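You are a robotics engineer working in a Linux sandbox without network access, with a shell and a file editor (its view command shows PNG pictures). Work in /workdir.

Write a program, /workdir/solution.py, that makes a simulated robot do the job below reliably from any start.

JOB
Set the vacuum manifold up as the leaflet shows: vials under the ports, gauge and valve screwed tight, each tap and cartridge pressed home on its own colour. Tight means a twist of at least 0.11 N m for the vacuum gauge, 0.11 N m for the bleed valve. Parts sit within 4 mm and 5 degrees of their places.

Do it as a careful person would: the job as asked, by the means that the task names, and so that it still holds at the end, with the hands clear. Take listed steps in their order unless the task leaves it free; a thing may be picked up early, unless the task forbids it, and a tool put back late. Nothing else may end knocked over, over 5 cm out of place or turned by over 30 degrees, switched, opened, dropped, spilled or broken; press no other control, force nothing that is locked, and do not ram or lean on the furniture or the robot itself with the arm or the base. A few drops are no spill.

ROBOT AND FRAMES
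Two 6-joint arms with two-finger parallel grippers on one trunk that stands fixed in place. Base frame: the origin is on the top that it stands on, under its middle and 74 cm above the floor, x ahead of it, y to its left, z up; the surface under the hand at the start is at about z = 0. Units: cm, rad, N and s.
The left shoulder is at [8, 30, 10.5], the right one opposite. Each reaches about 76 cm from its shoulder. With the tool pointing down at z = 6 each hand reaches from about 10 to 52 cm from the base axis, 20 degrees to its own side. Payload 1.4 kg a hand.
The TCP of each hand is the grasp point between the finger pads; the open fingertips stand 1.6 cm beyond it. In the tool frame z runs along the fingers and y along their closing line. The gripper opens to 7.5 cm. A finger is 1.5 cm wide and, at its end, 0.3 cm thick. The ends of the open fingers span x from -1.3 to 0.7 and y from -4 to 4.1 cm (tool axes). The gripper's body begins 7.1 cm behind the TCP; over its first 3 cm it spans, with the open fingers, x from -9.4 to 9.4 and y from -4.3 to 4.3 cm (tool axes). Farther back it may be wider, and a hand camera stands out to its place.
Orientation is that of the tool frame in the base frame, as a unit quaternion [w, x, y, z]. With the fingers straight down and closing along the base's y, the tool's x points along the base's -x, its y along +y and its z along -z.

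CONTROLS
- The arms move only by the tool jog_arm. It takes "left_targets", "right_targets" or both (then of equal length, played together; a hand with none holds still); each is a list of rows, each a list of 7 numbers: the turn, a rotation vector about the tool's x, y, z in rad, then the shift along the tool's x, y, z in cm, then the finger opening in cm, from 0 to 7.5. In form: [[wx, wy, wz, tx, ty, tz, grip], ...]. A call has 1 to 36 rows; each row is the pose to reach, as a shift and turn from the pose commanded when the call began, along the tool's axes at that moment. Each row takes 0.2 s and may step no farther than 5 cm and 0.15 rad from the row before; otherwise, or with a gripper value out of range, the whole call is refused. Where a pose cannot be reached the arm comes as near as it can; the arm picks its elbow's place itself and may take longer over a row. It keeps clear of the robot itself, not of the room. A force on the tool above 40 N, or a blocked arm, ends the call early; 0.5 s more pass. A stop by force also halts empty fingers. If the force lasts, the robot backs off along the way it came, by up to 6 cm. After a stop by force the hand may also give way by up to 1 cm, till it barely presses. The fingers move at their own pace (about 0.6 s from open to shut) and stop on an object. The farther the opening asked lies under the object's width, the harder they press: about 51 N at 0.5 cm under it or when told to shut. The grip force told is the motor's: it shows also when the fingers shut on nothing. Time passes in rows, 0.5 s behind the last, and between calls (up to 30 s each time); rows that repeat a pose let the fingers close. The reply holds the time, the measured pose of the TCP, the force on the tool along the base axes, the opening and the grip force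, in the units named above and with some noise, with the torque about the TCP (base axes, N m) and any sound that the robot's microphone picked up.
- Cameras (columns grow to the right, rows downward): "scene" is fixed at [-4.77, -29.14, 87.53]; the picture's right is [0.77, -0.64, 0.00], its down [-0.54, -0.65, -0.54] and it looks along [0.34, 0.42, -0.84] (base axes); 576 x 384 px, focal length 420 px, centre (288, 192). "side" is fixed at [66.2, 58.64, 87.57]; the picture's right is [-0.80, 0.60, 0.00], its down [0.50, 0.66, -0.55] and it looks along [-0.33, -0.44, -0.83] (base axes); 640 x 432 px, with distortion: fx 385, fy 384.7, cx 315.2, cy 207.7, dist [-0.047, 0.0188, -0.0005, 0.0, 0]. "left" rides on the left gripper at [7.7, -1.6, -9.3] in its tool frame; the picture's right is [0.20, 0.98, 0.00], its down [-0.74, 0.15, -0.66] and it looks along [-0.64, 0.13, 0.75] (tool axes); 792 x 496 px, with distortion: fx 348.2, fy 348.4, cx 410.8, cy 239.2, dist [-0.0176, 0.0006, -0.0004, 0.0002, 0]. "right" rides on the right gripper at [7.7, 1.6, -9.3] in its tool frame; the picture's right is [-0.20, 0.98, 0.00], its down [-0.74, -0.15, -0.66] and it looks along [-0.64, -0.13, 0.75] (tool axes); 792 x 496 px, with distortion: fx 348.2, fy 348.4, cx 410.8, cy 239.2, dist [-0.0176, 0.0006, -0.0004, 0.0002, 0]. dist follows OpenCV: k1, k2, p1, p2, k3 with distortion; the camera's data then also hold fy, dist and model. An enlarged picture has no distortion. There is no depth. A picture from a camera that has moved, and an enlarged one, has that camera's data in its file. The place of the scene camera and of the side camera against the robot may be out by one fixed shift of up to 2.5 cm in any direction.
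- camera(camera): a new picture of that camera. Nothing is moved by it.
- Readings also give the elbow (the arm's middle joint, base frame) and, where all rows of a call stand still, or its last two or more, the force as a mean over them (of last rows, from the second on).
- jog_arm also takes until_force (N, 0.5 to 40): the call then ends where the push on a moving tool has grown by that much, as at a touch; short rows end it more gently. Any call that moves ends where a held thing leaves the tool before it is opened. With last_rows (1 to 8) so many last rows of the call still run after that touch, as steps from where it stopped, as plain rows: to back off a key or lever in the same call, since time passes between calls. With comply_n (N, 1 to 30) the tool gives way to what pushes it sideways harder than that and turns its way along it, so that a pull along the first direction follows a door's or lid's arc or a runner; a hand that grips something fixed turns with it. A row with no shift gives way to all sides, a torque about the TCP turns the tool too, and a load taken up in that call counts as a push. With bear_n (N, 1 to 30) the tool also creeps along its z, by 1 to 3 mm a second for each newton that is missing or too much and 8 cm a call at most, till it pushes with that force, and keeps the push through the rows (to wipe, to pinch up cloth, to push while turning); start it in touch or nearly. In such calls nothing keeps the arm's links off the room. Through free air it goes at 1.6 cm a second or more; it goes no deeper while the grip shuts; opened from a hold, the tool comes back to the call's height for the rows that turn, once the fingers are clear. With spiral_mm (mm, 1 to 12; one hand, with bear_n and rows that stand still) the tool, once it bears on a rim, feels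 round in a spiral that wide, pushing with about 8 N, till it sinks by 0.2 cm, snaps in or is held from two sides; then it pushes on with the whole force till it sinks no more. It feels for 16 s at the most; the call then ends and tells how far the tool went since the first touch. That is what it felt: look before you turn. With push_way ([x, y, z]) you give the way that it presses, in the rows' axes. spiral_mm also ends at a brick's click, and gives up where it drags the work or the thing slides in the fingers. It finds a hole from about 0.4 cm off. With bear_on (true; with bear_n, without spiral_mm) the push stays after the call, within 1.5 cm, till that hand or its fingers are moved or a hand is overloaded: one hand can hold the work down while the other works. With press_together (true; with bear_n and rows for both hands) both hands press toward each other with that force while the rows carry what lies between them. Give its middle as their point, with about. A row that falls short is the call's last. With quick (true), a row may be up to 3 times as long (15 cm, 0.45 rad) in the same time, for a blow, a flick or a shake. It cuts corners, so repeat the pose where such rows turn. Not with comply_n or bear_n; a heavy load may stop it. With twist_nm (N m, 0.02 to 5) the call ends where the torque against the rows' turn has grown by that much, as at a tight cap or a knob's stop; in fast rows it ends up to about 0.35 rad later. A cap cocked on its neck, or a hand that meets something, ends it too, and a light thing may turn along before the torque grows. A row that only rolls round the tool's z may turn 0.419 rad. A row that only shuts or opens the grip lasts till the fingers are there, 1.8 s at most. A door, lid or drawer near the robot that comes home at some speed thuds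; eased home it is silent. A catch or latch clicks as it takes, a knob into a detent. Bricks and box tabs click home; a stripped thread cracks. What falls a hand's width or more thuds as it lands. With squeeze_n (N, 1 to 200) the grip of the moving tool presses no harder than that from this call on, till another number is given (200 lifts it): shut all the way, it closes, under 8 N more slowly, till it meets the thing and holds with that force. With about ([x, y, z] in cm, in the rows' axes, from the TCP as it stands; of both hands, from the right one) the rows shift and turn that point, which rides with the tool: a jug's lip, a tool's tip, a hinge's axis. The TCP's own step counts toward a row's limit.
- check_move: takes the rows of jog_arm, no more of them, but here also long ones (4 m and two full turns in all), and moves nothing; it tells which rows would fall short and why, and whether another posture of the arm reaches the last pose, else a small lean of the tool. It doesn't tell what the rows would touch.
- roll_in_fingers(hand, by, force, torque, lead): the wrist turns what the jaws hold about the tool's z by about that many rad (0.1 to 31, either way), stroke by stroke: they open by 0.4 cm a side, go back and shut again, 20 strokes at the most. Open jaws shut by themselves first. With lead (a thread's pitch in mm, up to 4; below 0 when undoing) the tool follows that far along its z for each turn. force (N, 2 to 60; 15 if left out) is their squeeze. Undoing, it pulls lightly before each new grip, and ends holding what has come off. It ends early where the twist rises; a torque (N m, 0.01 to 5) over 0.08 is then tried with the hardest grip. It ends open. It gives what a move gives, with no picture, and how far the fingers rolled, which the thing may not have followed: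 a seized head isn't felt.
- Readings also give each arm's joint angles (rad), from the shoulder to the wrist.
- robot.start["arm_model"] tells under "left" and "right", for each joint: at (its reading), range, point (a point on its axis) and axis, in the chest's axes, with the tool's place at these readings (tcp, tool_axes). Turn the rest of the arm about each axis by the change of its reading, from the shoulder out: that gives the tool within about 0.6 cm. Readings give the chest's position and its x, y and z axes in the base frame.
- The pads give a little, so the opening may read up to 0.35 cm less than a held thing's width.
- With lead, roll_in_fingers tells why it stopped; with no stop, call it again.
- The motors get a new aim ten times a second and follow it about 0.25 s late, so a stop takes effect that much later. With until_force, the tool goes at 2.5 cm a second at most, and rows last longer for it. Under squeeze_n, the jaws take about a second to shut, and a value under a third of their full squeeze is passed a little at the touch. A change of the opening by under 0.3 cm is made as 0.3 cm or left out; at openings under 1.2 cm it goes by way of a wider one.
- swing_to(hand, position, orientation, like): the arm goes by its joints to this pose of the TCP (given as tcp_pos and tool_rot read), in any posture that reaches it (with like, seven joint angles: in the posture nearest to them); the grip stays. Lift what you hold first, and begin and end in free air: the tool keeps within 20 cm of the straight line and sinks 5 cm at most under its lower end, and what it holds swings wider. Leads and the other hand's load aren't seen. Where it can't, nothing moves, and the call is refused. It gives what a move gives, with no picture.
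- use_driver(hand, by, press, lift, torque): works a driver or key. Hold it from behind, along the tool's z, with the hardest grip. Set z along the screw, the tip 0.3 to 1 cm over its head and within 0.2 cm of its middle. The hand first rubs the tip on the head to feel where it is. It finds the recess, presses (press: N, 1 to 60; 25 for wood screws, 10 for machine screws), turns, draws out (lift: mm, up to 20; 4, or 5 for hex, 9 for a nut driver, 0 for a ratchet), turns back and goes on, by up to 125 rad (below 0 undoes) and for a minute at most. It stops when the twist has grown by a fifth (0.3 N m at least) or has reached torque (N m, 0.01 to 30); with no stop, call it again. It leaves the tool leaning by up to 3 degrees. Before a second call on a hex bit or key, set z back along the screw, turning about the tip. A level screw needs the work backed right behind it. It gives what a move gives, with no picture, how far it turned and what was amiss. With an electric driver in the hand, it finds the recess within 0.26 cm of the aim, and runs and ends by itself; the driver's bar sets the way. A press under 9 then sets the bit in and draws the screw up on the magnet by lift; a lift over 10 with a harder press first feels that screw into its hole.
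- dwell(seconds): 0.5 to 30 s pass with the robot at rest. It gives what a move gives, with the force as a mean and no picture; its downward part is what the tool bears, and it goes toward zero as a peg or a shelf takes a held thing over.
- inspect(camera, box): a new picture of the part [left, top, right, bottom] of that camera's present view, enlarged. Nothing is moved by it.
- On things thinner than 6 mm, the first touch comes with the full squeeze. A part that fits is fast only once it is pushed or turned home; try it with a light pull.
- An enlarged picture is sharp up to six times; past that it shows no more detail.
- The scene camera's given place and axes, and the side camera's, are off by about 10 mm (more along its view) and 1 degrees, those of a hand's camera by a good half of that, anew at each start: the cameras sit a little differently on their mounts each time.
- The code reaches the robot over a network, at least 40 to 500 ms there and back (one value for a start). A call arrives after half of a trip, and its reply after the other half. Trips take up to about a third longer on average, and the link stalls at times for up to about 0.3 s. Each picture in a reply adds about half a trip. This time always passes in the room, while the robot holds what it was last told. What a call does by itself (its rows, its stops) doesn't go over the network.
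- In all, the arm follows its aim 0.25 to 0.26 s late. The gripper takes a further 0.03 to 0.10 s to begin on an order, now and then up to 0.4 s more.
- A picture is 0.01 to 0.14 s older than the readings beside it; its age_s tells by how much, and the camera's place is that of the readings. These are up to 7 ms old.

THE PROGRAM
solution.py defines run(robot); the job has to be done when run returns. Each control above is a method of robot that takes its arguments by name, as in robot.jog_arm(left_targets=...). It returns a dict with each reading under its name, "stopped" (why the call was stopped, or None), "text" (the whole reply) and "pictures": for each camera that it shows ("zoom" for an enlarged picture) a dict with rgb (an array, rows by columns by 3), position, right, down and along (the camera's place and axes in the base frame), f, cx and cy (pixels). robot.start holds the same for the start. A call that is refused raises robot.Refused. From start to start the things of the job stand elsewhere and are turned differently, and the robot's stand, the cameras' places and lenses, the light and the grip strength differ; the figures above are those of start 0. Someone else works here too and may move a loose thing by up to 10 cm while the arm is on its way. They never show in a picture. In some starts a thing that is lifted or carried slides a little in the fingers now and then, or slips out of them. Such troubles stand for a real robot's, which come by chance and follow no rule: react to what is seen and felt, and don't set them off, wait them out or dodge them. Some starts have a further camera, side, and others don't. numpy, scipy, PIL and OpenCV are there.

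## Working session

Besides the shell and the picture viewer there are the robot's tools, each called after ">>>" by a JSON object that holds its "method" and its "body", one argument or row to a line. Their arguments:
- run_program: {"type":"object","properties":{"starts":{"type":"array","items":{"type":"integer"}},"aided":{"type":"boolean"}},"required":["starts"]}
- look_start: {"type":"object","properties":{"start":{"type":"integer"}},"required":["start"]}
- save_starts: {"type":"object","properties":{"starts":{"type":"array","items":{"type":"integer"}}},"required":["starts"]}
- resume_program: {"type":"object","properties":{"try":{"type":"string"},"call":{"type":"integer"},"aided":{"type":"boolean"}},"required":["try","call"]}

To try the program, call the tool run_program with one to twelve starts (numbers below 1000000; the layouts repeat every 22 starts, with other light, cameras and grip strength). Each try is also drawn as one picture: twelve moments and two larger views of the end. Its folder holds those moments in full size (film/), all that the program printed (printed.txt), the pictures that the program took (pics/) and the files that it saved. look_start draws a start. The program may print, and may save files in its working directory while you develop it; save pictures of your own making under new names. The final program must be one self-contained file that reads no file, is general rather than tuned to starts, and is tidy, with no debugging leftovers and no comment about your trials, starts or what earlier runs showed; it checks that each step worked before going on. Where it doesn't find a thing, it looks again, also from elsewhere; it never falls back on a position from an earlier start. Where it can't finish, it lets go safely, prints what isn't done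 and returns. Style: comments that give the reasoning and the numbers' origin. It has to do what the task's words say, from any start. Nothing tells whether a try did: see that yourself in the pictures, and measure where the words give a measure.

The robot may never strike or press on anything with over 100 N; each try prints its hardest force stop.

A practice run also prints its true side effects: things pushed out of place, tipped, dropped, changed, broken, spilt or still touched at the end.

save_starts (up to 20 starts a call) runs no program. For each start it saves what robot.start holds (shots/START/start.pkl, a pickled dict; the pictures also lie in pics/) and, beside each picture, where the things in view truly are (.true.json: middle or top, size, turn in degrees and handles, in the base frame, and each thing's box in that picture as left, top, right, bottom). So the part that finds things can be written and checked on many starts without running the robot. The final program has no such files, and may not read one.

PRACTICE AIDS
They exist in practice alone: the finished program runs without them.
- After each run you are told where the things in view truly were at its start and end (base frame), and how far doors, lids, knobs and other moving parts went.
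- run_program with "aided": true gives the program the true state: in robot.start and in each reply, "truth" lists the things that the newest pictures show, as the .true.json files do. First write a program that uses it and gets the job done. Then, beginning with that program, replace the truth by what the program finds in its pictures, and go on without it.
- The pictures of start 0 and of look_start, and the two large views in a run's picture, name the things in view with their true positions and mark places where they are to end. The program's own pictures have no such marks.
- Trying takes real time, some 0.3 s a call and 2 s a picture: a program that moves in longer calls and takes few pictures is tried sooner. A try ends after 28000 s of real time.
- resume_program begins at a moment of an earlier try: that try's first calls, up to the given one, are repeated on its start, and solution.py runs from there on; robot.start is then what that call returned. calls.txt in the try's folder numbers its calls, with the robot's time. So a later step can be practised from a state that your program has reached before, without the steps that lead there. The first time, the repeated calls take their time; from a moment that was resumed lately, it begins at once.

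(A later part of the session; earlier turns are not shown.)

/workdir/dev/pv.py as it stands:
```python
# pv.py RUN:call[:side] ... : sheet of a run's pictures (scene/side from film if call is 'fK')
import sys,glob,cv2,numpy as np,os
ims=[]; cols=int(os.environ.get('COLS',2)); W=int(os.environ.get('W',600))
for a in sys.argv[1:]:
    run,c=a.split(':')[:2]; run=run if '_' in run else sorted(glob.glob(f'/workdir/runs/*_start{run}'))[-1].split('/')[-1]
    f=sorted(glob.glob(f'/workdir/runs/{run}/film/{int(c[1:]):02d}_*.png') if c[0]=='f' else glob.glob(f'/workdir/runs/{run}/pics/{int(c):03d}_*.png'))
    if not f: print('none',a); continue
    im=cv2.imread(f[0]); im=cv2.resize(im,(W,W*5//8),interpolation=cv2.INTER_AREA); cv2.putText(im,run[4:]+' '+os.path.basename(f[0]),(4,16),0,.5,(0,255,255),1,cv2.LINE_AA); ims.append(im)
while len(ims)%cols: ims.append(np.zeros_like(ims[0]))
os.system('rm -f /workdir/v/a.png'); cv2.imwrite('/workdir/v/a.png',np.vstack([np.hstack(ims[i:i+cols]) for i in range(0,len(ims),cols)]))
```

>>> {"method": "run_program", "body": {
  "starts": [78,79,80,82,84,87,88,90,91,94,98]
}}

```text
start 78: the program ran to its end; ended at 2208 s after 1163 calls; force stops 0; side effects: none; picture: runs/018_start78/film.png
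truly, at the start (base frame, cm): manifold tank middle [24.4, 19.4, 5.0], turned 89.0 degrees; manifold tube rack middle [39.3, 56.6, 4.4], turned -109.0 degrees; manifold cover middle [18.1, 49.0, 3.1], turned -100.0 degrees; collection vial middle [47.9, 5.3, 3.8], turned 52.0 degrees; collection vial middle [34.0, 23.7, 3.8], turned 96.0 degrees; collection vial middle [48.7, -21.9, 3.8], turned -175.0 degrees; collection vial middle [34.0, -7.4, 3.8], turned -124.0 degrees; collection vial middle [10.8, 15.8, 3.8], turned 39.0 degrees; red manifold tap middle [25.3, -12.6, 0.5], turned -105.0 degrees; red cartridge middle [36.8, -22.3, 0.9], turned 32.0 degrees; yellow manifold tap middle [45.1, -12.9, 0.5], turned -49.0 degrees; yellow cartridge middle [52.8, 10.0, 0.9], turned 50.0 degrees; green manifold tap middle [12.8, 3.0, 0.5], turned -170.0 degrees; green cartridge middle [41.7, 13.9, 0.9], turned 62.0 degrees; blue manifold tap middle [36.6, 5.7, 0.5], turned 88.0 degrees; blue cartridge middle [42.5, 7.9, 0.9], turned -34.0 degrees
truly, at the end (base frame, cm): manifold tank middle [24.4, 19.4, 5.0], turned 89.0 degrees; manifold tube rack middle [24.5, 17.9, 5.1], turned 89.0 degrees; manifold cover middle [24.4, 18.2, 11.1], turned 89.0 degrees; collection vial middle [26.9, 14.2, 4.9], turned 51.0 degrees; collection vial middle [27.0, 18.0, 4.9], turned 82.0 degrees; collection vial middle [26.9, 10.3, 4.9], turned -57.0 degrees; collection vial middle [27.1, 25.6, 4.9], turned -105.0 degrees; collection vial middle [27.0, 21.8, 4.9], turned -178.0 degrees; red manifold tap middle [26.4, 10.5, 13.2], turned -73.0 degrees; red cartridge middle [26.7, 10.6, 17.9], turned -59.0 degrees; yellow manifold tap middle [26.5, 14.2, 13.2], turned -59.0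 degrees; yellow cartridge middle [26.8, 14.4, 17.9], turned 174.0 degrees; green manifold tap middle [26.5, 18.1, 13.2], turned -69.0 degrees; green cartridge middle [26.8, 18.1, 17.9], turned -173.0 degrees; blue manifold tap middle [27.2, 21.9, 13.2], turned 78.0 degrees; blue cartridge middle [26.9, 22.0, 17.9], turned -155.0 degrees
The manifold is set up.

start 79: the program ran to its end; ended at 2090 s after 1044 calls; force stops 0; side effects: none; picture: runs/018_start79/film.png
truly, at the start (base frame, cm): manifold tank middle [18.9, 5.8, 5.0], turned 126.0 degrees; manifold tube rack middle [40.1, 52.8, 4.4], turned 59.0 degrees; manifold cover middle [26.3, 29.1, 3.1], turned 178.0 degrees; collection vial middle [57.4, -21.7, 3.8], turned -72.0 degrees; collection vial middle [36.0, -5.2, 3.8], turned -144.0 degrees; collection vial middle [22.3, -30.1, 3.8], turned -172.0 degrees; collection vial middle [42.4, -27.4, 3.8], turned 152.0 degrees; collection vial middle [55.2, -16.5, 3.8], turned 83.0 degrees; red manifold tap middle [17.1, -17.7, 0.5], turned -160.0 degrees; red cartridge middle [53.3, -8.9, 0.9], turned -60.0 degrees; yellow manifold tap middle [33.7, -21.1, 0.5], turned -177.0 degrees; yellow cartridge middle [43.1, -20.8, 0.9], turned -101.0 degrees; green manifold tap middle [48.5, -36.9, 0.5], turned 16.0 degrees; green cartridge middle [33.8, -14.8, 0.9], turned -85.0 degrees; blue manifold tap middle [37.7, 8.6, 0.5], turned 37.0 degrees; blue cartridge middle [9.9, -14.1, 0.9], turned 99.0 degrees
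truly, at the end (base frame, cm): manifold tank middle [18.9, 5.8, 5.0], turned 126.0 degrees; manifold tube rack middle [19.6, 4.8, 5.1], turned 126.0 degrees; manifold cover middle [19.7, 4.9, 11.1], turned 126.0 degrees; collection vial middle [23.7, 3.2, 4.9], turned -24.0 degrees; collection vial middle [19.3, 9.3, 4.9], turned -62.0 degrees; collection vial middle [21.5, 6.3, 4.9], turned 171.0 degrees; collection vial middle [17.1, 12.5, 4.9], turned -44.0 degrees; collection vial middle [26.0, 0.1, 4.9], turned 89.0 degrees; red manifold tap middle [26.2, -0.1, 13.2], turned 26.0 degrees; red cartridge middle [26.1, 0.2, 17.9], turned -30.0 degrees; yellow manifold tap middle [24.0, 3.0, 13.2], turned 35.0 degrees; yellow cartridge middle [23.9, 3.2, 17.9], turned -151.0 degrees; green manifold tap middle [21.8, 6.1, 13.2], turned 40.0 degrees; green cartridge middle [21.6, 6.3, 17.9], turned 77.0 degrees; blue manifold tap middle [19.7, 9.2, 13.2], turned 48.0 degrees; blue cartridge middle [19.4, 9.4, 17.9], turned 31.0 degrees
The manifold is set up.

start 80: the program ran to its end; ended at 2025 s after 1015 calls; force stops 1, the hardest at 40 N; side effects: none; picture: runs/018_start80/film.png
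truly, at the start (base frame, cm): manifold tank middle [31.0, 13.7, 5.0], turned -90.0 degrees; manifold tube rack middle [47.5, 46.3, 4.4], turned -84.0 degrees; manifold cover middle [26.9, 43.7, 3.1], turned 137.0 degrees; collection vial middle [53.6, 12.6, 3.8], turned -139.0 degrees; collection vial middle [20.5, 9.3, 3.8], turned -22.0 degrees; collection vial middle [16.6, -20.8, 3.8], turned -111.0 degrees; collection vial middle [18.7, 14.6, 3.8], turned -74.0 degrees; collection vial middle [27.7, -9.5, 3.8], turned -155.0 degrees; red manifold tap middle [33.4, -28.6, 0.5], turned -11.0 degrees; red cartridge middle [44.2, -10.3, 2.0], turned 46.0 degrees; yellow manifold tap middle [36.0, -5.4, 0.5], turned -165.0 degrees; yellow cartridge middle [14.2, -2.7, 0.9], turned 52.0 degrees; green manifold tap middle [35.8, -10.0, 0.5], turned 43.0 degrees; green cartridge middle [54.0, -10.5, 0.9], turned 70.0 degrees; blue manifold tap middle [45.9, 4.1, 0.5], turned -98.0 degrees; blue cartridge middle [17.1, -10.7, 0.9], turned -31.0 degrees
truly, at the end (base frame, cm): manifold tank middle [36.8, 10.1, 5.0], turned -69.0 degrees; manifold tube rack middle [36.4, 11.3, 5.1], turned -69.0 degrees; manifold cover middle [36.3, 11.4, 11.1], turned -70.0 degrees; collection vial middle [37.0, 3.3, 4.9], turned -50.0 degrees; collection vial middle [31.5, 17.6, 4.9], turned 38.0 degrees; collection vial middle [34.2, 10.5, 4.9], turned -73.0 degrees; collection vial middle [32.9, 14.1, 4.9], turned -12.0 degrees; red manifold tap middle [31.7, 17.5, 13.2], turned 60.0 degrees; red cartridge middle [44.1, -10.6, 2.1], turned 34.0 degrees; yellow manifold tap middle [32.6, 14.4, 13.2], turned -157.0 degrees; yellow cartridge middle [14.2, -2.7, 0.9], turned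 52.0 degrees; green manifold tap middle [34.2, 10.9, 13.2], turned 157.0 degrees; green cartridge middle [54.0, -10.5, 0.9], turned 70.0 degrees; blue manifold tap middle [47.2, 4.2, 0.5], turned -92.0 degrees; blue cartridge middle [17.1, -10.7, 0.9], turned -31.0 degrees; purple manifold tap middle [36.4, 3.4, 13.2], turned -84.0 degrees
Not done: blue tap, red cartridge, yellow cartridge, green cartridge, blue cartridge, purple cartridge

start 82: the program ran to its end; ended at 2426 s after 1267 calls; force stops 0; side effects: none; picture: runs/018_start82/film.png
truly, at the start (base frame, cm): manifold tank middle [27.3, 14.2, 5.0], turned -112.0 degrees; manifold tube rack middle [48.1, 53.6, 4.4], turned 164.0 degrees; manifold cover middle [20.1, 48.7, 3.1], turned 152.0 degrees; collection vial middle [12.8, 0.2, 3.8], turned 147.0 degrees; collection vial middle [33.8, -16.3, 3.8], turned -32.0 degrees; collection vial middle [12.0, -12.4, 3.8], turned 68.0 degrees; collection vial middle [30.2, -24.8, 3.8], turned -50.0 degrees; collection vial middle [53.4, -28.2, 3.8], turned -128.0 degrees; red manifold tap middle [55.6, -21.5, 0.5], turned 44.0 degrees; red cartridge middle [36.2, -20.2, 0.9], turned -83.0 degrees; yellow manifold tap middle [39.2, 15.5, 0.5], turned 170.0 degrees; yellow cartridge middle [52.1, -11.3, 0.9], turned -81.0 degrees; green manifold tap middle [44.0, -14.5, 0.5], turned -20.0 degrees; green cartridge middle [62.5, -17.9, 0.9], turned -122.0 degrees; blue manifold tap middle [33.7, -6.8, 0.5], turned 153.0 degrees; blue cartridge middle [38.2, -29.7, 0.9], turned -133.0 degrees
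truly, at the end (base frame, cm): manifold tank middle [27.3, 14.2, 5.0], turned -112.0 degrees; manifold tube rack middle [27.8, 15.6, 5.1], turned -112.0 degrees; manifold cover middle [27.7, 15.3, 11.1], turned -112.0 degrees; collection vial middle [27.1, 20.1, 4.9], turned -136.0 degrees; collection vial middle [22.8, 9.4, 4.9], turned 2.0 degrees; collection vial middle [28.5, 23.6, 4.9], turned 30.0 degrees; collection vial middle [24.1, 13.0, 4.9], turned 100.0 degrees; collection vial middle [25.7, 16.5, 4.9], turned -121.0 degrees; red manifold tap middle [28.7, 23.2, 13.2], turned 83.0 degrees; red cartridge middle [28.4, 23.3, 17.9], turned 118.0 degrees; yellow manifold tap middle [26.9, 20.1, 13.2], turned -171.0 degrees; yellow cartridge middle [26.9, 19.7, 17.9], turned 106.0 degrees; green manifold tap middle [25.3, 15.9, 13.2], turned -37.0 degrees; green cartridge middle [25.5, 16.2, 17.9], turned -174.0 degrees; blue manifold tap middle [24.2, 13.0, 13.2], turned 157.0 degrees; blue cartridge middle [24.1, 12.7, 17.9], turned -45.0 degrees
The manifold is set up.

start 84: the program ran to its end; ended at 1837 s after 969 calls; force stops 0; side effects: none; picture: runs/018_start84/film.png
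truly, at the start (base frame, cm): manifold tank middle [20.3, -0.2, 5.0], turned -179.0 degrees; manifold tube rack middle [46.2, 49.8, 4.4], turned -134.0 degrees; manifold cover middle [22.6, 47.0, 3.1], turned 100.0 degrees; collection vial middle [53.3, -3.8, 3.8], turned 71.0 degrees; collection vial middle [54.2, -13.5, 3.8], turned 40.0 degrees; collection vial middle [47.8, -2.0, 3.8], turned 128.0 degrees; collection vial middle [39.9, -5.1, 3.8], turned 171.0 degrees; collection vial middle [26.1, -32.4, 3.8], turned 35.0 degrees; red manifold tap middle [23.1, -27.1, 0.5], turned 162.0 degrees; red cartridge middle [37.4, 13.6, 0.9], turned 8.0 degrees; yellow manifold tap middle [66.5, -16.5, 0.5], turned -91.0 degrees; yellow cartridge middle [25.7, -19.6, 0.9], turned -121.0 degrees; green manifold tap middle [45.9, -33.5, 0.5], turned 25.0 degrees; green cartridge middle [29.3, 22.2, 0.9], turned 118.0 degrees; blue manifold tap middle [53.2, 1.0, 0.5], turned 26.0 degrees; blue cartridge middle [39.0, -0.3, 0.9], turned 21.0 degrees
truly, at the end (base frame, cm): manifold tank middle [20.3, -0.2, 5.0], turned -180.0 degrees; manifold tube rack middle [21.7, -0.2, 5.1], turned -179.0 degrees; manifold cover middle [21.5, -0.3, 11.1], turned -180.0 degrees; collection vial middle [29.2, 2.2, 4.9], turned 112.0 degrees; collection vial middle [25.6, 2.3, 4.9], turned 154.0 degrees; collection vial middle [21.8, 2.3, 4.9], turned 151.0 degrees; collection vial middle [14.1, 2.2, 4.9], turned 169.0 degrees; collection vial middle [18.0, 2.2, 4.9], turned 150.0 degrees; red manifold tap middle [29.4, 2.1, 13.2], turned 73.0 degrees; red cartridge middle [29.1, 2.2, 17.9], turned 77.0 degrees; yellow manifold tap middle [25.5, 1.9, 13.2], turned 48.0 degrees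; yellow cartridge middle [25.3, 2.1, 17.9], turned -67.0 degrees; green manifold tap middle [21.8, 1.9, 13.2], turned 53.0 degrees; green cartridge middle [21.5, 2.1, 17.9], turned 85.0 degrees; blue manifold tap middle [17.9, 1.9, 13.2], turned 48.0 degrees; blue cartridge middle [17.7, 2.1, 17.9], turned 62.0 degrees
The manifold is set up.

start 87: the program ran to its end; ended at 1931 s after 1003 calls; force stops 0; side effects: none; picture: runs/018_start87/film.png
truly, at the start (base frame, cm): manifold tank middle [20.0, 13.3, 5.0], turned 20.0 degrees; manifold tube rack middle [50.8, 46.6, 4.4], turned -18.0 degrees; manifold cover middle [26.8, 44.6, 3.1], turned 121.0 degrees; collection vial middle [16.0, -11.5, 3.8], turned -164.0 degrees; collection vial middle [64.2, -14.3, 3.8], turned 70.0 degrees; collection vial middle [42.9, 5.6, 3.8], turned -124.0 degrees; collection vial middle [37.4, 2.2, 3.8], turned -166.0 degrees; collection vial middle [24.8, -20.5, 3.8], turned 18.0 degrees; red manifold tap middle [44.3, -33.4, 0.5], turned 100.0 degrees; red cartridge middle [40.6, 13.5, 0.9], turned -133.0 degrees; yellow manifold tap middle [43.1, -22.8, 0.5], turned -158.0 degrees; yellow cartridge middle [23.0, -6.5, 0.9], turned -55.0 degrees; green manifold tap middle [57.0, -25.3, 0.5], turned -165.0 degrees; green cartridge middle [31.4, -3.7, 0.9], turned -43.0 degrees; blue manifold tap middle [58.1, -16.2, 0.5], turned -6.0 degrees; blue cartridge middle [36.6, -35.4, 0.9], turned -171.0 degrees
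truly, at the end (base frame, cm): manifold tank middle [20.2, 13.2, 5.0], turned 19.0 degrees; manifold tube rack middle [19.1, 12.9, 5.1], turned 19.0 degrees; manifold cover middle [19.0, 12.8, 11.1], turned 20.0 degrees; collection vial middle [16.2, 9.3, 4.9], turned -87.0 degrees; collection vial middle [27.1, 12.9, 4.9], turned -99.0 degrees; collection vial middle [19.9, 10.5, 4.9], turned 9.0 degrees; red manifold tap middle [12.4, 7.9, 13.2], turned -78.0 degrees; red cartridge middle [12.8, 8.1, 17.9], turned -38.0 degrees; yellow cartridge middle [16.3, 9.4, 17.9], turned -41.0 degrees; green cartridge middle [19.9, 10.5, 17.9], turned -34.0 degrees; blue cartridge middle [23.4, 11.8, 17.9], turned -68.0 degrees; purple manifold tap middle [26.7, 12.9, 13.2], turned -69.0 degrees; purple cartridge middle [27.0, 13.1, 17.9], turned 92.0 degrees; vacuum gauge middle [11.2, 13.4, 13.3], turned -124.0 degrees; bleed valve middle [24.8, 18.2, 13.2], turned 107.0 degrees
The manifold is set up.

start 88: the program ran to its end; ended at 1965 s after 1066 calls; force stops 0; side effects: none; picture: runs/018_start88/film.png
truly, at the start (base frame, cm): manifold tank middle [22.6, 18.2, 5.0], turned -78.0 degrees; manifold tube rack middle [54.7, 51.1, 4.4], turned 161.0 degrees; manifold cover middle [24.9, 43.5, 3.1], turned -174.0 degrees; collection vial middle [35.9, -21.9, 3.8], turned 60.0 degrees; collection vial middle [20.4, 0.2, 3.8], turned 103.0 degrees; collection vial middle [39.9, -25.4, 3.8], turned 139.0 degrees; collection vial middle [17.1, -7.3, 3.8], turned -107.0 degrees; collection vial middle [62.6, -11.8, 3.8], turned -118.0 degrees; red manifold tap middle [32.1, -20.0, 0.5], turned -14.0 degrees; red cartridge middle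 [37.7, 15.6, 0.9], turned 11.0 degrees; yellow manifold tap middle [53.3, 30.1, 0.5], turned -54.0 degrees; yellow cartridge middle [34.2, -2.7, 0.9], turned -105.0 degrees; green manifold tap middle [43.4, -13.4, 0.5], turned 52.0 degrees; green cartridge middle [53.7, -9.7, 0.9], turned -133.0 degrees; blue manifold tap middle [45.4, -12.4, 0.5], turned 24.0 degrees; blue cartridge middle [10.4, -1.2, 0.9], turned -31.0 degrees
truly, at the end (base frame, cm): manifold tank middle [26.8, 19.4, 5.0], turned -76.0 degrees; manifold tube rack middle [26.7, 20.5, 5.1], turned -76.0 degrees; manifold cover middle [26.4, 20.7, 11.1], turned -76.0 degrees; collection vial middle [25.2, 16.4, 4.9], turned 180.0 degrees; collection vial middle [23.5, 23.6, 4.9], turned 151.0 degrees; collection vial middle [26.2, 12.7, 4.9], turned -86.0 degrees; collection vial middle [22.7, 27.3, 4.9], turned -18.0 degrees; collection vial middle [24.4, 19.9, 4.9], turned -19.0 degrees; red manifold tap middle [22.0, 27.6, 13.2], turned -102.0 degrees; red cartridge middle [22.3, 27.6, 17.9], turned -87.0 degrees; yellow manifold tap middle [23.3, 24.2, 13.2], turned 163.0 degrees; yellow cartridge middle [23.3, 23.7, 17.9], turned -162.0 degrees; green manifold tap middle [24.1, 20.5, 13.2], turned -172.0 degrees; green cartridge middle [24.1, 20.2, 17.9], turned -159.0 degrees; blue manifold tap middle [25.0, 16.8, 13.2], turned 172.0 degrees; blue cartridge middle [25.0, 16.5, 17.9], turned -178.0 degrees
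The manifold is set up.

start 90: the program ran to its end; ended at 2526 s after 1185 calls; force stops 0; side effects: none; picture: runs/018_start90/film.png
truly, at the start (base frame, cm): manifold tank middle [19.9, -5.7, 5.0], turned 179.0 degrees; manifold tube rack middle [45.4, 17.2, 4.4], turned -80.0 degrees; manifold cover middle [24.1, 13.9, 3.1], turned 145.0 degrees; collection vial middle [39.2, -6.5, 3.8], turned 50.0 degrees; collection vial middle [31.4, -56.2, 3.8], turned 179.0 degrees; collection vial middle [61.1, -43.2, 3.8], turned 104.0 degrees; collection vial middle [40.8, -48.9, 3.8], turned 151.0 degrees; collection vial middle [24.2, -37.7, 3.8], turned -95.0 degrees; red manifold tap middle [52.2, -40.4, 0.8], turned -74.0 degrees; red cartridge middle [17.8, -28.4, 0.9], turned 139.0 degrees; yellow manifold tap middle [32.7, -18.5, 0.5], turned -122.0 degrees; yellow cartridge middle [34.9, -40.7, 0.9], turned -113.0 degrees; green manifold tap middle [36.8, -9.2, 0.5], turned 92.0 degrees; green cartridge middle [19.9, -32.3, 0.9], turned 41.0 degrees; blue manifold tap middle [16.2, -41.7, 0.5], turned 57.0 degrees; blue cartridge middle [34.2, -26.5, 0.9], turned -78.0 degrees
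truly, at the end (base frame, cm): manifold tank middle [19.9, -5.5, 5.0], turned 178.0 degrees; manifold tube rack middle [21.3, -5.4, 5.1], turned 178.0 degrees; manifold cover middle [21.2, -5.7, 11.1], turned 179.0 degrees; collection vial middle [21.3, -2.9, 4.9], turned 153.0 degrees; collection vial middle [17.6, -2.8, 4.9], turned -116.0 degrees; collection vial middle [29.0, -3.3, 4.9], turned 178.0 degrees; collection vial middle [13.9, -2.8, 4.9], turned -3.0 degrees; collection vial middle [25.3, -3.0, 4.9], turned 82.0 degrees; red manifold tap middle [29.2, -3.7, 13.2], turned 50.0 degrees; red cartridge middle [12.5, -28.1, 0.9], turned 7.0 degrees; yellow manifold tap middle [25.4, -3.6, 13.2], turned 51.0 degrees; yellow cartridge middle [25.1, -3.4, 17.9], turned -41.0 degrees; green manifold tap middle [21.0, -3.3, 13.2], turned -90.0 degrees; green cartridge middle [21.3, -3.3, 17.9], turned 57.0 degrees; blue manifold tap middle [17.2, -3.3, 13.2], turned -67.0 degrees; blue cartridge middle [17.5, -3.2, 17.9], turned -70.0 degrees
Not done: red cartridge

start 91: the program ran to its end; ended at 2857 s after 1340 calls; force stops 0; side effects: none; picture: runs/018_start91/film.png
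truly, at the start (base frame, cm): manifold tank middle [22.2, -13.1, 5.0], turned -14.0 degrees; manifold tube rack middle [51.5, 14.1, 4.4], turned -154.0 degrees; manifold cover middle [20.8, 13.0, 3.1], turned -110.0 degrees; collection vial middle [43.8, -10.0, 3.8], turned -64.0 degrees; collection vial middle [38.8, -21.1, 3.8], turned 179.0 degrees; collection vial middle [40.0, -32.1, 3.8], turned 167.0 degrees; collection vial middle [48.5, -38.6, 4.2], turned -111.0 degrees; collection vial middle [45.6, -65.9, 3.8], turned -70.0 degrees; red manifold tap middle [25.8, -45.3, 0.5], turned -26.0 degrees; red cartridge middle [53.6, -56.9, 0.9], turned -99.0 degrees; yellow manifold tap middle [34.0, -35.8, 0.5], turned 116.0 degrees; yellow cartridge middle [13.7, -42.1, 0.9], turned -169.0 degrees; green manifold tap middle [21.5, -65.5, 0.5], turned 12.0 degrees; green cartridge middle [44.7, -50.3, 0.9], turned 71.0 degrees; blue manifold tap middle [18.7, -59.1, 0.5], turned -156.0 degrees; blue cartridge middle [35.4, -65.4, 0.9], turned 132.0 degrees
truly, at the end (base frame, cm): manifold tank middle [22.2, -13.1, 5.0], turned -14.0 degrees; manifold tube rack middle [20.8, -12.8, 5.1], turned -15.0 degrees; manifold cover middle [21.0, -12.9, 11.1], turned -14.0 degrees; collection vial middle [23.8, -15.8, 5.8], turned 7.0 degrees; collection vial middle [20.2, -15.0, 4.9], turned 157.0 degrees; collection vial middle [16.4, -14.0, 4.9], turned -28.0 degrees; collection vial middle [27.5, -17.0, 4.9], turned -43.0 degrees; collection vial middle [12.8, -13.0, 4.9], turned 17.0 degrees; red manifold tap middle [14.0, -11.5, 12.4], turned 126.0 degrees; red cartridge middle [53.6, -56.9, 0.9], turned -99.0 degrees; yellow manifold tap middle [16.3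, -14.3, 13.2], turned -89.0 degrees; yellow cartridge middle [13.7, -42.1, 0.9], turned -169.0 degrees; green manifold tap middle [20.1, -15.1, 13.2], turned -116.0 degrees; green cartridge middle [44.7, -50.3, 0.9], turned 71.0 degrees; blue manifold tap middle [23.7, -16.1, 13.2], turned -102.0 degrees; blue cartridge middle [35.4, -65.4, 0.9], turned 132.0 degrees
Not done: red tap, red cartridge, yellow cartridge, green cartridge, blue cartridge, purple cartridge

start 94: the program ran to its end; ended at 2172 s after 1074 calls; force stops 0; side effects: none; picture: runs/018_start94/film.png
truly, at the start (base frame, cm): manifold tank middle [24.3, -18.4, 5.0], turned 0.0 degrees; manifold tube rack middle [38.8, 23.4, 4.4], turned -168.0 degrees; manifold cover middle [15.6, 7.8, 3.1], turned 94.0 degrees; collection vial middle [31.3, -7.2, 3.8], turned 161.0 degrees; collection vial middle [56.3, -53.0, 3.8], turned -8.0 degrees; collection vial middle [52.8, -35.7, 3.8], turned 43.0 degrees; collection vial middle [33.7, -33.2, 3.8], turned -125.0 degrees; collection vial middle [51.3, -13.5, 3.8], turned 34.0 degrees; red manifold tap middle [61.5, -38.3, 0.5], turned -34.0 degrees; red cartridge middle [47.3, -23.3, 0.9], turned -35.0 degrees; yellow manifold tap middle [14.3, -34.9, 0.5], turned 41.0 degrees; yellow cartridge middle [44.8, -37.8, 0.9], turned 82.0 degrees; green manifold tap middle [35.8, -44.7, 0.5], turned -59.0 degrees; green cartridge middle [46.5, -54.8, 0.9], turned 98.0 degrees; blue manifold tap middle [20.4, -30.3, 0.5], turned 34.0 degrees; blue cartridge middle [38.1, -55.6, 0.9], turned -51.0 degrees
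truly, at the end (base frame, cm): manifold tank middle [24.3, -18.5, 5.0], turned 1.0 degrees; manifold tube rack middle [23.0, -18.7, 5.1], turned 1.0 degrees; manifold cover middle [23.0, -18.6, 11.1], turned 0.0 degrees; collection vial middle [23.1, -21.1, 4.9], turned 100.0 degrees; collection vial middle [15.4, -21.1, 4.9], turned -145.0 degrees; collection vial middle [30.6, -21.0, 4.9], turned 98.0 degrees; collection vial middle [26.9, -21.1, 4.9], turned 150.0 degrees; collection vial middle [19.3, -21.1, 4.9], turned 25.0 degrees; red manifold tap middle [15.7, -21.3, 13.2], turned 46.0 degrees; red cartridge middle [15.4, -21.1, 17.9], turned 47.0 degrees; yellow manifold tap middle [19.4, -21.3, 13.2], turned 40.0 degrees; yellow cartridge middle [19.2, -21.1, 17.9], turned 67.0 degrees; green manifold tap middle [22.7, -20.8, 13.2], turned -120.0 degrees; green cartridge middle [23.1, -21.0, 17.9], turned 54.0 degrees; blue manifold tap middle [26.6, -20.8, 13.2], turned -130.0 degrees; blue cartridge middle [26.8, -21.0, 17.9], turned -104.0 degrees
The manifold is set up.

start 98: the program ran to its end; ended at 2095 s after 1045 calls; force stops 0; side effects: none; picture: runs/018_start98/film.png
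truly, at the start (base frame, cm): manifold tank middle [26.1, 15.4, 5.0], turned 3.0 degrees; manifold tube rack middle [59.7, 48.1, 4.4], turned -3.0 degrees; manifold cover middle [27.4, 52.8, 3.1], turned 143.0 degrees; collection vial middle [20.1, 33.9, 3.8], turned -149.0 degrees; collection vial middle [20.8, -18.8, 3.8], turned 107.0 degrees; collection vial middle [54.3, -11.1, 3.8], turned 174.0 degrees; collection vial middle [52.9, 5.7, 3.8], turned 174.0 degrees; collection vial middle [35.8, -21.3, 3.8], turned 177.0 degrees; red manifold tap middle [17.7, -7.0, 0.5], turned 60.0 degrees; red cartridge middle [36.9, 25.5, 0.9], turned 13.0 degrees; yellow manifold tap middle [46.5, 29.1, 0.5], turned -13.0 degrees; yellow cartridge middle [56.9, -25.4, 0.9], turned -116.0 degrees; green manifold tap middle [42.9, -11.8, 0.5], turned -177.0 degrees; green cartridge middle [26.5, -3.8, 0.9], turned -104.0 degrees; blue cartridge middle [12.7, 2.8, 0.9], turned -138.0 degrees; purple manifold tap middle [22.9, 0.7, 0.5], turned 84.0 degrees
truly, at the end (base frame, cm): manifold tank middle [26.3, 15.3, 5.0], turned 2.0 degrees; manifold tube rack middle [25.1, 15.1, 5.1], turned 2.0 degrees; manifold cover middle [25.0, 15.3, 11.1], turned 2.0 degrees; collection vial middle [21.2, 12.5, 4.9], turned 170.0 degrees; collection vial middle [25.2, 12.7, 4.9], turned 72.0 degrees; collection vial middle [32.7, 12.8, 4.9], turned 118.0 degrees; collection vial middle [28.9, 12.9, 4.9], turned -39.0 degrees; red manifold tap middle [17.2, 12.6, 13.2], turned -69.0 degrees; red cartridge middle [17.5, 12.7, 17.9], turned 130.0 degrees; yellow manifold tap middle [20.9, 12.7, 13.2], turned -72.0 degrees; yellow cartridge middle [21.3, 12.8, 17.9], turned 88.0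 degrees; green manifold tap middle [24.7, 12.8, 13.2], turned -71.0 degrees; green cartridge middle [25.1, 12.9, 17.9], turned -173.0 degrees; blue manifold tap middle [28.5, 13.0, 13.2], turned -80.0 degrees; blue cartridge middle [28.9, 13.0, 17.9], turned 86.0 degrees; purple manifold tap middle [32.4, 13.4, 13.2], turned -126.0 degrees
The manifold is set up.
```

```bash
cd /workdir/dev; awk 'NR%12==1' /tmp/mon.txt | cut -c1-110; for s in 80 90 91; do echo == $s; grep "TROUBLE\|SUSPECT\|HEMMED\|SET\|EFFORT" ../runs/018_start$s/log.txt | cut -c1-130 | awk '{k=$0; sub(/^[^]]*\]/,"",k); if(k!=p) print; p=k}' | tail -n +2 | head -60; done
```

```text
nohup: failed to run command 'setsid': No such file or directory
== 80
[101 t249 c43 p43] SET rack
[129 t296 c44 p50] SET vial 1
[160 t348 c45 p57] SET vial 2
[192 t400 c47 p66] SET vial 3
[219 t436 c48 p73] SET vial 4
[250 t488 c49 p80] SET vial 5
[279 t538 c51 p90] SET cover
[280 t543 c52 p90] TROUBLE the left arm stopped: stopped in row 17 (left hand): the force on the tool passed its limit at 40 N (th
[290 t565 c53 p91] TROUBLE the gauge is not where it was seen
[335 t649 c56 p100] TROUBLE the manifold is not where it was seen
[372 t728 c58 p107] TROUBLE the jaws have not shut on the valve
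[494 t901 c62 p135] TROUBLE the valve does not stand in its boss
[628 t1138 c73 p164] SET gauge
[669 t1211 c77 p175] TROUBLE the jaws have not shut on the valve
[695 t1252 c78 p181] SET valve
[725 t1313 c82 p189] SET purple tap
[763 t1398 c89 p200] SET red tap
[801 t1469 c93 p208] SET yellow tap
[819 t1496 c95 p209] TROUBLE the jaws do not get round the green tap
[884 t1630 c101 p221] SET green tap
[887 t1642 c103 p222] TROUBLE no grip on the purple cartridge
[918 t1700 c106 p224] TROUBLE the jaws do not get round the purple cartridge
[920 t1704 c108 p225] TROUBLE no grip on the purple cartridge
[922 t1714 c109 p225] TROUBLE no grip on the blue tap
== 90
[96 t226 c26 p38] SET rack
[129 t288 c28 p47] SET vial 1
[158 t332 c29 p56] SET vial 2
[186 t386 c30 p63] SET vial 3
[213 t432 c31 p70] SET vial 4
[243 t481 c32 p77] SET vial 5
[243 t481 c33 p77] HEMMED green tap False
[288 t565 c35 p88] SET cover
[390 t766 c39 p112] SET gauge
[540 t1041 c44 p143] SET valve
[576 t1111 c48 p151] SET yellow tap
[613 t1180 c51 p161] SET blue tap
[649 t1236 c54 p171] SET green tap
[696 t1344 c58 p182] SET red tap
[747 t1448 c62 p193] SET purple tap
[765 t1495 c66 p197] TROUBLE the red cartridge is not where it was seen
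[792 t1538 c68 p205] SET green cartridge
[818 t1591 c70 p213] SET yellow cartridge
[861 t1660 c74 p224] SET purple cartridge
[940 t1819 c77 p243] SET blue cartridge
[948 t1839 c79 p246] TROUBLE no grip on the red cartridge
== 91
[133 t338 c43 p46] SET rack
[159 t381 c44 p53] SET vial 1
[189 t435 c45 p60] SET vial 2
[215 t472 c46 p67] SET vial 3
[249 t525 c49 p74] SET vial 4
[281 t582 c52 p81] SET vial 5
[297 t608 c52 p82] TROUBLE the jaws have not shut on the cover as they should
[317 t660 c54 p87] TROUBLE the left arm stopped: stopped in row 7 (left hand): the held thing left the tool; the commanded pose is
[362 t749 c55 p99] SET cover
[390 t789 c56 p101] TROUBLE the right arm stopped: stopped in row 5 (right hand): the held thing left the tool; the commanded pose
[509 t1017 c59 p123] SET valve
[570 t1117 c62 p140] TROUBLE the right arm cannot reach there
[680 t1328 c66 p164] SET gauge
[709 t1384 c69 p172] SET blue tap
[739 t1433 c71 p180] SET purple tap
[778 t1514 c75 p191] SET green tap
[831 t1616 c82 p199] SET yellow tap
[840 t1632 c83 p200] TROUBLE the jaws have not shut on the red tap as they should
[950 t1816 c89 p233] TROUBLE the red tap does not sit in its place
[997 t1950 c96 p253] TROUBLE the red tap was not found
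[1043 t2086 c106 p274] TROUBLE the red tap is not where it was seen
[1104 t2244 c113 p301] TROUBLE the red tap was not found
```

```bash
cd /workdir/dev; grep -n "" ../runs/018_start80/log.txt | sed -n '/\[279 /,/\[340 /p' | cut -c1-230 | head -50; echo ...; grep -n "" ../runs/018_start80/log.txt | sed -n '/\[884 /,$p' | cut -c1-200 | head -50
```

```text
128:[279 t538 c51 p90]    measure part [0.69 0.67] tank [0.   0.83] rack [0 0] grip [ 0.3   0.1  -0.   -0.03  0.04 -0.02] base [-0.1   0.1  -0.2  -0.1   0.02  0.03] cam [-0.1   0.1  -0.    0.13  0.12 -0.04] 
129:        offset [ 0.08  0.02 -0.05] tilt [ 0.1 -0.4] yaw 0.2
130:[279 t538 c51 p90] SET cover
131:[279 t538 c52 p90] PLAN gauge 3.1
132:[280 t543 c52 p90] STOPPED jog_arm stopped in row 17 (left hand): the force on the tool passed its limit at 40 N (the readings are from after the stop); the commanded pose is now the measured one
133:[280 t543 c52 p90] TROUBLE the left arm stopped: stopped in row 17 (left hand): the force on the tool passed its limit at 40 N (the readings are from after the stop); the commanded pose is now the measured one
134:[288 t559 c53 p90] PLAN gauge 5.1
135:[290 t565 c53 p91] take gauge left slant 61 width 4.17 open 6.0 askew 0 score 0.3 98 moved [ 0.42 -0.09  0.01] at [40.07 17.15  2.04]
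136:[290 t565 c53 p91]    paint None
137:[290 t565 c53 p91] TROUBLE the gauge is not where it was seen
138:[290 t565 c54 p91] PLAN valve 6.5
139:[293 t572 c54 p92] take valve left slant 135 width 2.64 open 4.4 askew 0 score 0.82 89 moved [ 0.15 -0.09  0.02] at [53.91 47.33  1.29]
140:[293 t572 c54 p92]    paint None
141:[298 t580 c54 p92]    close on [-0.22 -0.11  0.02] [-0.19 -0.13  0.04] spare 0.9
142:[299 t581 c54 p92]    opening 2.33 want 2.64
143:[301 t583 c54 p93]    in hand 0.66 68 [-0.2  -1.2  -0.1  -0.03  0.03  0.01] opening 2.33
144:[301 t583 c54 p93] stage valve 27 cost 3.1 [45.88 42.6   1.3 ] slope 0.0
145:[304 t593 c54 p94]    in hand 0.72 58 [-0.2  -1.9  -0.3   0.15 -0.    0.13] opening 2.33
146:[307 t598 c55 p94] PLAN valve 2.1
147:[311 t612 c55 p95] take valve left slant 48 width 2.64 open 4.4 askew 0 score 0.86 50 moved [-0.14 -0.2   0.01] at [45.88 42.6   1.3 ]
148:[311 t612 c55 p95]    paint None
149:[314 t616 c55 p95]    close on [0.47 0.08 1.05] [0.47 0.08 1.05] spare 0.9
150:[319 t622 c55 p95]    close on [0.28 0.07 0.82] [0.12 0.01 0.24] spare 0.9
151:[323 t628 c55 p95]    close on [0.25 0.03 0.97] [ 0.05 -0.    0.08] spare 0.9
152:[324 t630 c55 p95]    opening 2.33 want 2.64
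153:[326 t631 c55 p96]    in hand 0.81 42 [-0.1   0.3   0.1   0.12  0.02  0.1 ] opening 2.33
154:[329 t647 c55 p96]    post right  427 49 worth 0.74 far 34 up 0.2
155:[332 t648 c56 p98]    measure part [0.9  0.59] cover [0 0] grip [ 0.1   1.4  -0.   -0.08 -0.    0.02] base [0. 0. 0. 0. 0. 0.] cam [-0.    0.   -0.    0.03  0.24  0.  ] 
156:        offset [-0.04 -0.03  2.21] tilt [-0.8  1.3] yaw 106.8
157:[332 t648 c56 p98]    post right stays 394 43 worth 1.05 far 34 up 0.19
158:[335 t649 c56 p100]    measure part [0.93 0.66] cover [0 0] grip [ 0.1   0.3  -0.   -0.02 -0.    0.02] base [0. 0. 0. 0. 0. 0.] cam [-0.    0.   -0.   -0.01  0.18  0.08] 
159:        offset [-0.   -0.01  1.99] tilt [0.1 0.7] yaw 106.7
160:[335 t649 c56 p100] TROUBLE the manifold is not where it was seen
161:[339 t663 c57 p101] big cover 0.77 406 (array([33.07, 14.3 ]), -71)
162:[342 t678 c57 p101]    post right  478 40 worth 0.74 far 33 up 0.3
163:[345 t679 c57 p103]    measure part [0.88 0.54] cover [0.76 0.63] grip [-0.    0.7  -0.   -0.01 -0.   -0.05] base [ 0.2  -0.1   0.2   0.08 -0.09 -0.04] cam [ 0.1  -0.1  -0.1  -0.01  0.08 -0.28] 
164:        offset [0.12 0.16 1.43] tilt [-0.6  0.9] yaw 114.2
165:[350 t686 c57 p103]    peck 0 start [ 0.07 -0.1  -0.09] left [-0.12 -0.02  0.36] force [ 1.3 -2.   4.4]
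166:[352 t686 c57 p105]    measure part [0.98 0.5 ] cover [0.7  0.72] grip [ 0.1   0.6  -0.   -0.04  0.    0.01] base [ 0.   -0.1   0.1  -0.11 -0.08 -0.05] cam [ 0.   -0.2  -0.1  -0.05  0.12 -0.22] 
167:        offset [ 0.02 -0.01  0.41] tilt [-0.4  0.5] yaw 113.8
168:[352 t686 c57 p105]    turned 0.0 [0.01 0.02 0.42] [ 1.3 -2.   4.4]
169:[355 t691 c58 p105]    strokes left 2.73 10.0
170:[360 t713 c58 p105]    post right  492 69 worth 0.76 far 37 up 0.26
171:[362 t713 c58 p107]    measure part [0.91 0.55] cover [0.61 0.45] grip [ 0.4   0.5  -0.    0.05 -0.04  0.13] base [-0.2  -0.1  -0.   -0.    0.09  0.03] cam [-0.2  -0.   -0.1  -0.02 -0.03 -0.24] 
172:        offset [ 0.02 -0.02  0.45] tilt [0.2 0.4] yaw 113.9
173:[372 t728 c58 p107] TROUBLE the jaws have not shut on the valve
174:[372 t728 c58 p107]    strokes left 2.73 30.0
175:[373 t732 c58 p107]    post right stays 474 45 worth 1.21 far 37 up 0.25
176:[375 t732 c59 p109]    measure part [0.82 0.48] cover [0.7 0.5] grip [-0.9   0.2  -0.   -0.01  0.05 -0.07] base [-0.1  -0.1   0.4  -0.11 -0.    0.02] cam [-0.1   0.1  -0.2  -0.    0.02 -0.28] 
177:        offset [ 0.09 -0.06  0.36] tilt [-0.5  0.2] yaw 113.5
...
399:[884 t1630 c101 p221]    measure part [0.81 0.69] cover [0.82 0.6 ] grip [-0.3   0.3  -0.1   0.13 -0.04  0.11] base [ 0.1   0.3   0.2  -0.11  0.08  0.15] cam [-0.1   0.2  -0.2  -0.16  0.06 -0.02] 
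400:        offset [-0.01 -0.01 -0.04] tilt [-0.7 -0.2] yaw 168.7
401:[884 t1630 c101 p221] SET green tap
402:[884 t1630 c102 p221] PLAN purple cartridge 22.5
403:[887 t1642 c103 p222] take purple cartridge left slant 120 width 1.6 open 2.1 askew 20 score 0.82 80 moved [ 0.09 -0.22  0.02] at [43.17 -6.39  0.92]
404:[887 t1642 c103 p222]    paint 0.48
405:[887 t1642 c103 p222] TROUBLE no grip on the purple cartridge
406:[889 t1652 c104 p222] PLAN purple cartridge 27.5
407:[891 t1657 c104 p223] take purple cartridge right slant 55 width 1.6 open 2.1 askew 3 score 0.69 81 moved [0.1  0.23 0.01] at [43.25 -6.61  0.94]
408:[891 t1657 c104 p223]    paint 0.33
409:[891 t1657 c104 p223] TROUBLE no grip on the purple cartridge
410:[892 t1661 c106 p223] PLAN purple cartridge 22.3
411:[895 t1672 c106 p224] take purple cartridge left slant 120 width 1.6 open 2.1 askew 20 score 0.88 75 moved [ 0.04 -0.08 -0.  ] at [43.36 -6.38  0.95]
412:[895 t1672 c106 p224]    paint 0.46
413:[901 t1680 c106 p224]    close on [ 0.03 -0.19  0.32] [ 0.13 -0.28  0.21] spare 0.25
414:[906 t1686 c106 p224]    close on [ 0.41 -0.    1.01] [ 0.41 -0.    1.01] spare 0.25
415:[917 t1698 c106 p224]    close on [ 0.18 -0.1   0.21] [ 0.12 -0.06  0.23] spare 0.25
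416:[918 t1700 c106 p224] TROUBLE the jaws do not get round the purple cartridge
417:[918 t1700 c107 p224] PLAN purple cartridge 28.6
418:[920 t1704 c108 p225] take purple cartridge left slant 120 width 1.6 open 2.1 askew 20 score 0.79 68 moved [ 0.27 -0.46  0.03] at [43.4  -6.45  0.95]
419:[920 t1704 c108 p225]    paint 0.47
420:[920 t1704 c108 p225] TROUBLE no grip on the purple cartridge
421:[922 t1714 c109 p225] TROUBLE no grip on the blue tap
422:[930 t1739 c110 p228] parts [] 0
423:[930 t1739 c111 p228] TROUBLE no grip on the blue tap
424:[937 t1758 c112 p231] parts [] 0
425:[937 t1758 c113 p231] TROUBLE no grip on the blue tap
426:[944 t1777 c114 p234] parts [] 0
427:[944 t1777 c115 p234] TROUBLE no grip on the blue tap
428:[953 t1808 c116 p237] parts [] 0
429:[953 t1808 c117 p237] TROUBLE no grip on the blue tap
430:[961 t1831 c117 p240] parts [] 0
431:[961 t1831 c119 p240] TROUBLE no grip on the blue tap
432:[971 t1867 c119 p243] parts [] 0
433:[971 t1867 c121 p243] TROUBLE no grip on the blue tap
434:[978 t1893 c122 p246] parts [('blue tap', None)] 2
435:[978 t1893 c122 p246] parts [('blue tap', None)] 2
436:[987 t1916 c124 p250] parts [] 0
437:[987 t1916 c125 p250] TROUBLE no grip on the blue tap
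438:[996 t1950 c126 p253] parts [] 0
439:[996 t1950 c128 p253] TROUBLE no grip on the blue tap
440:[1004 t1981 c129 p256] parts [] 0
441:[1004 t1981 c131 p256] TROUBLE no grip on the blue tap
442:[1014 t2019 c132 p259] parts [] 0
443:[1015 t2025 c132 p259] END ['blue tap', 'red cartridge', 'yellow cartridge', 'green cartridge', 'blue cartridge', 'purple cartridge']
```

```bash
cd /workdir/dev; ls ../runs/018_start80/film ../runs/018_start90/film ../runs/018_start91/film | tr '\n' ' '; W=700 python pv.py 018_start80:f11 018_start90:f11 018_start91:f11 018_start80:f05
```

```text
../runs/018_start80/film: 00_0s.png 01_55s.png 02_105s.png 03_219s.png 04_344s.png 05_477s.png 06_734s.png 07_956s.png 08_1185s.png 09_1469s.png 10_1724s.png 11_2025s.png  ../runs/018_start90/film: 00_0s.png 01_57s.png 02_120s.png 03_220s.png 04_355s.png 05_547s.png 06_901s.png 07_1111s.png 08_1370s.png 09_1687s.png 10_2088s.png 11_2526s.png  ../runs/018_start91/film: 00_0s.png 01_64s.png 02_128s.png 03_272s.png 04_435s.png 05_664s.png 06_964s.png 07_1199s.png 08_1477s.png 09_1922s.png 10_2369s.png 11_2857s.png 
```

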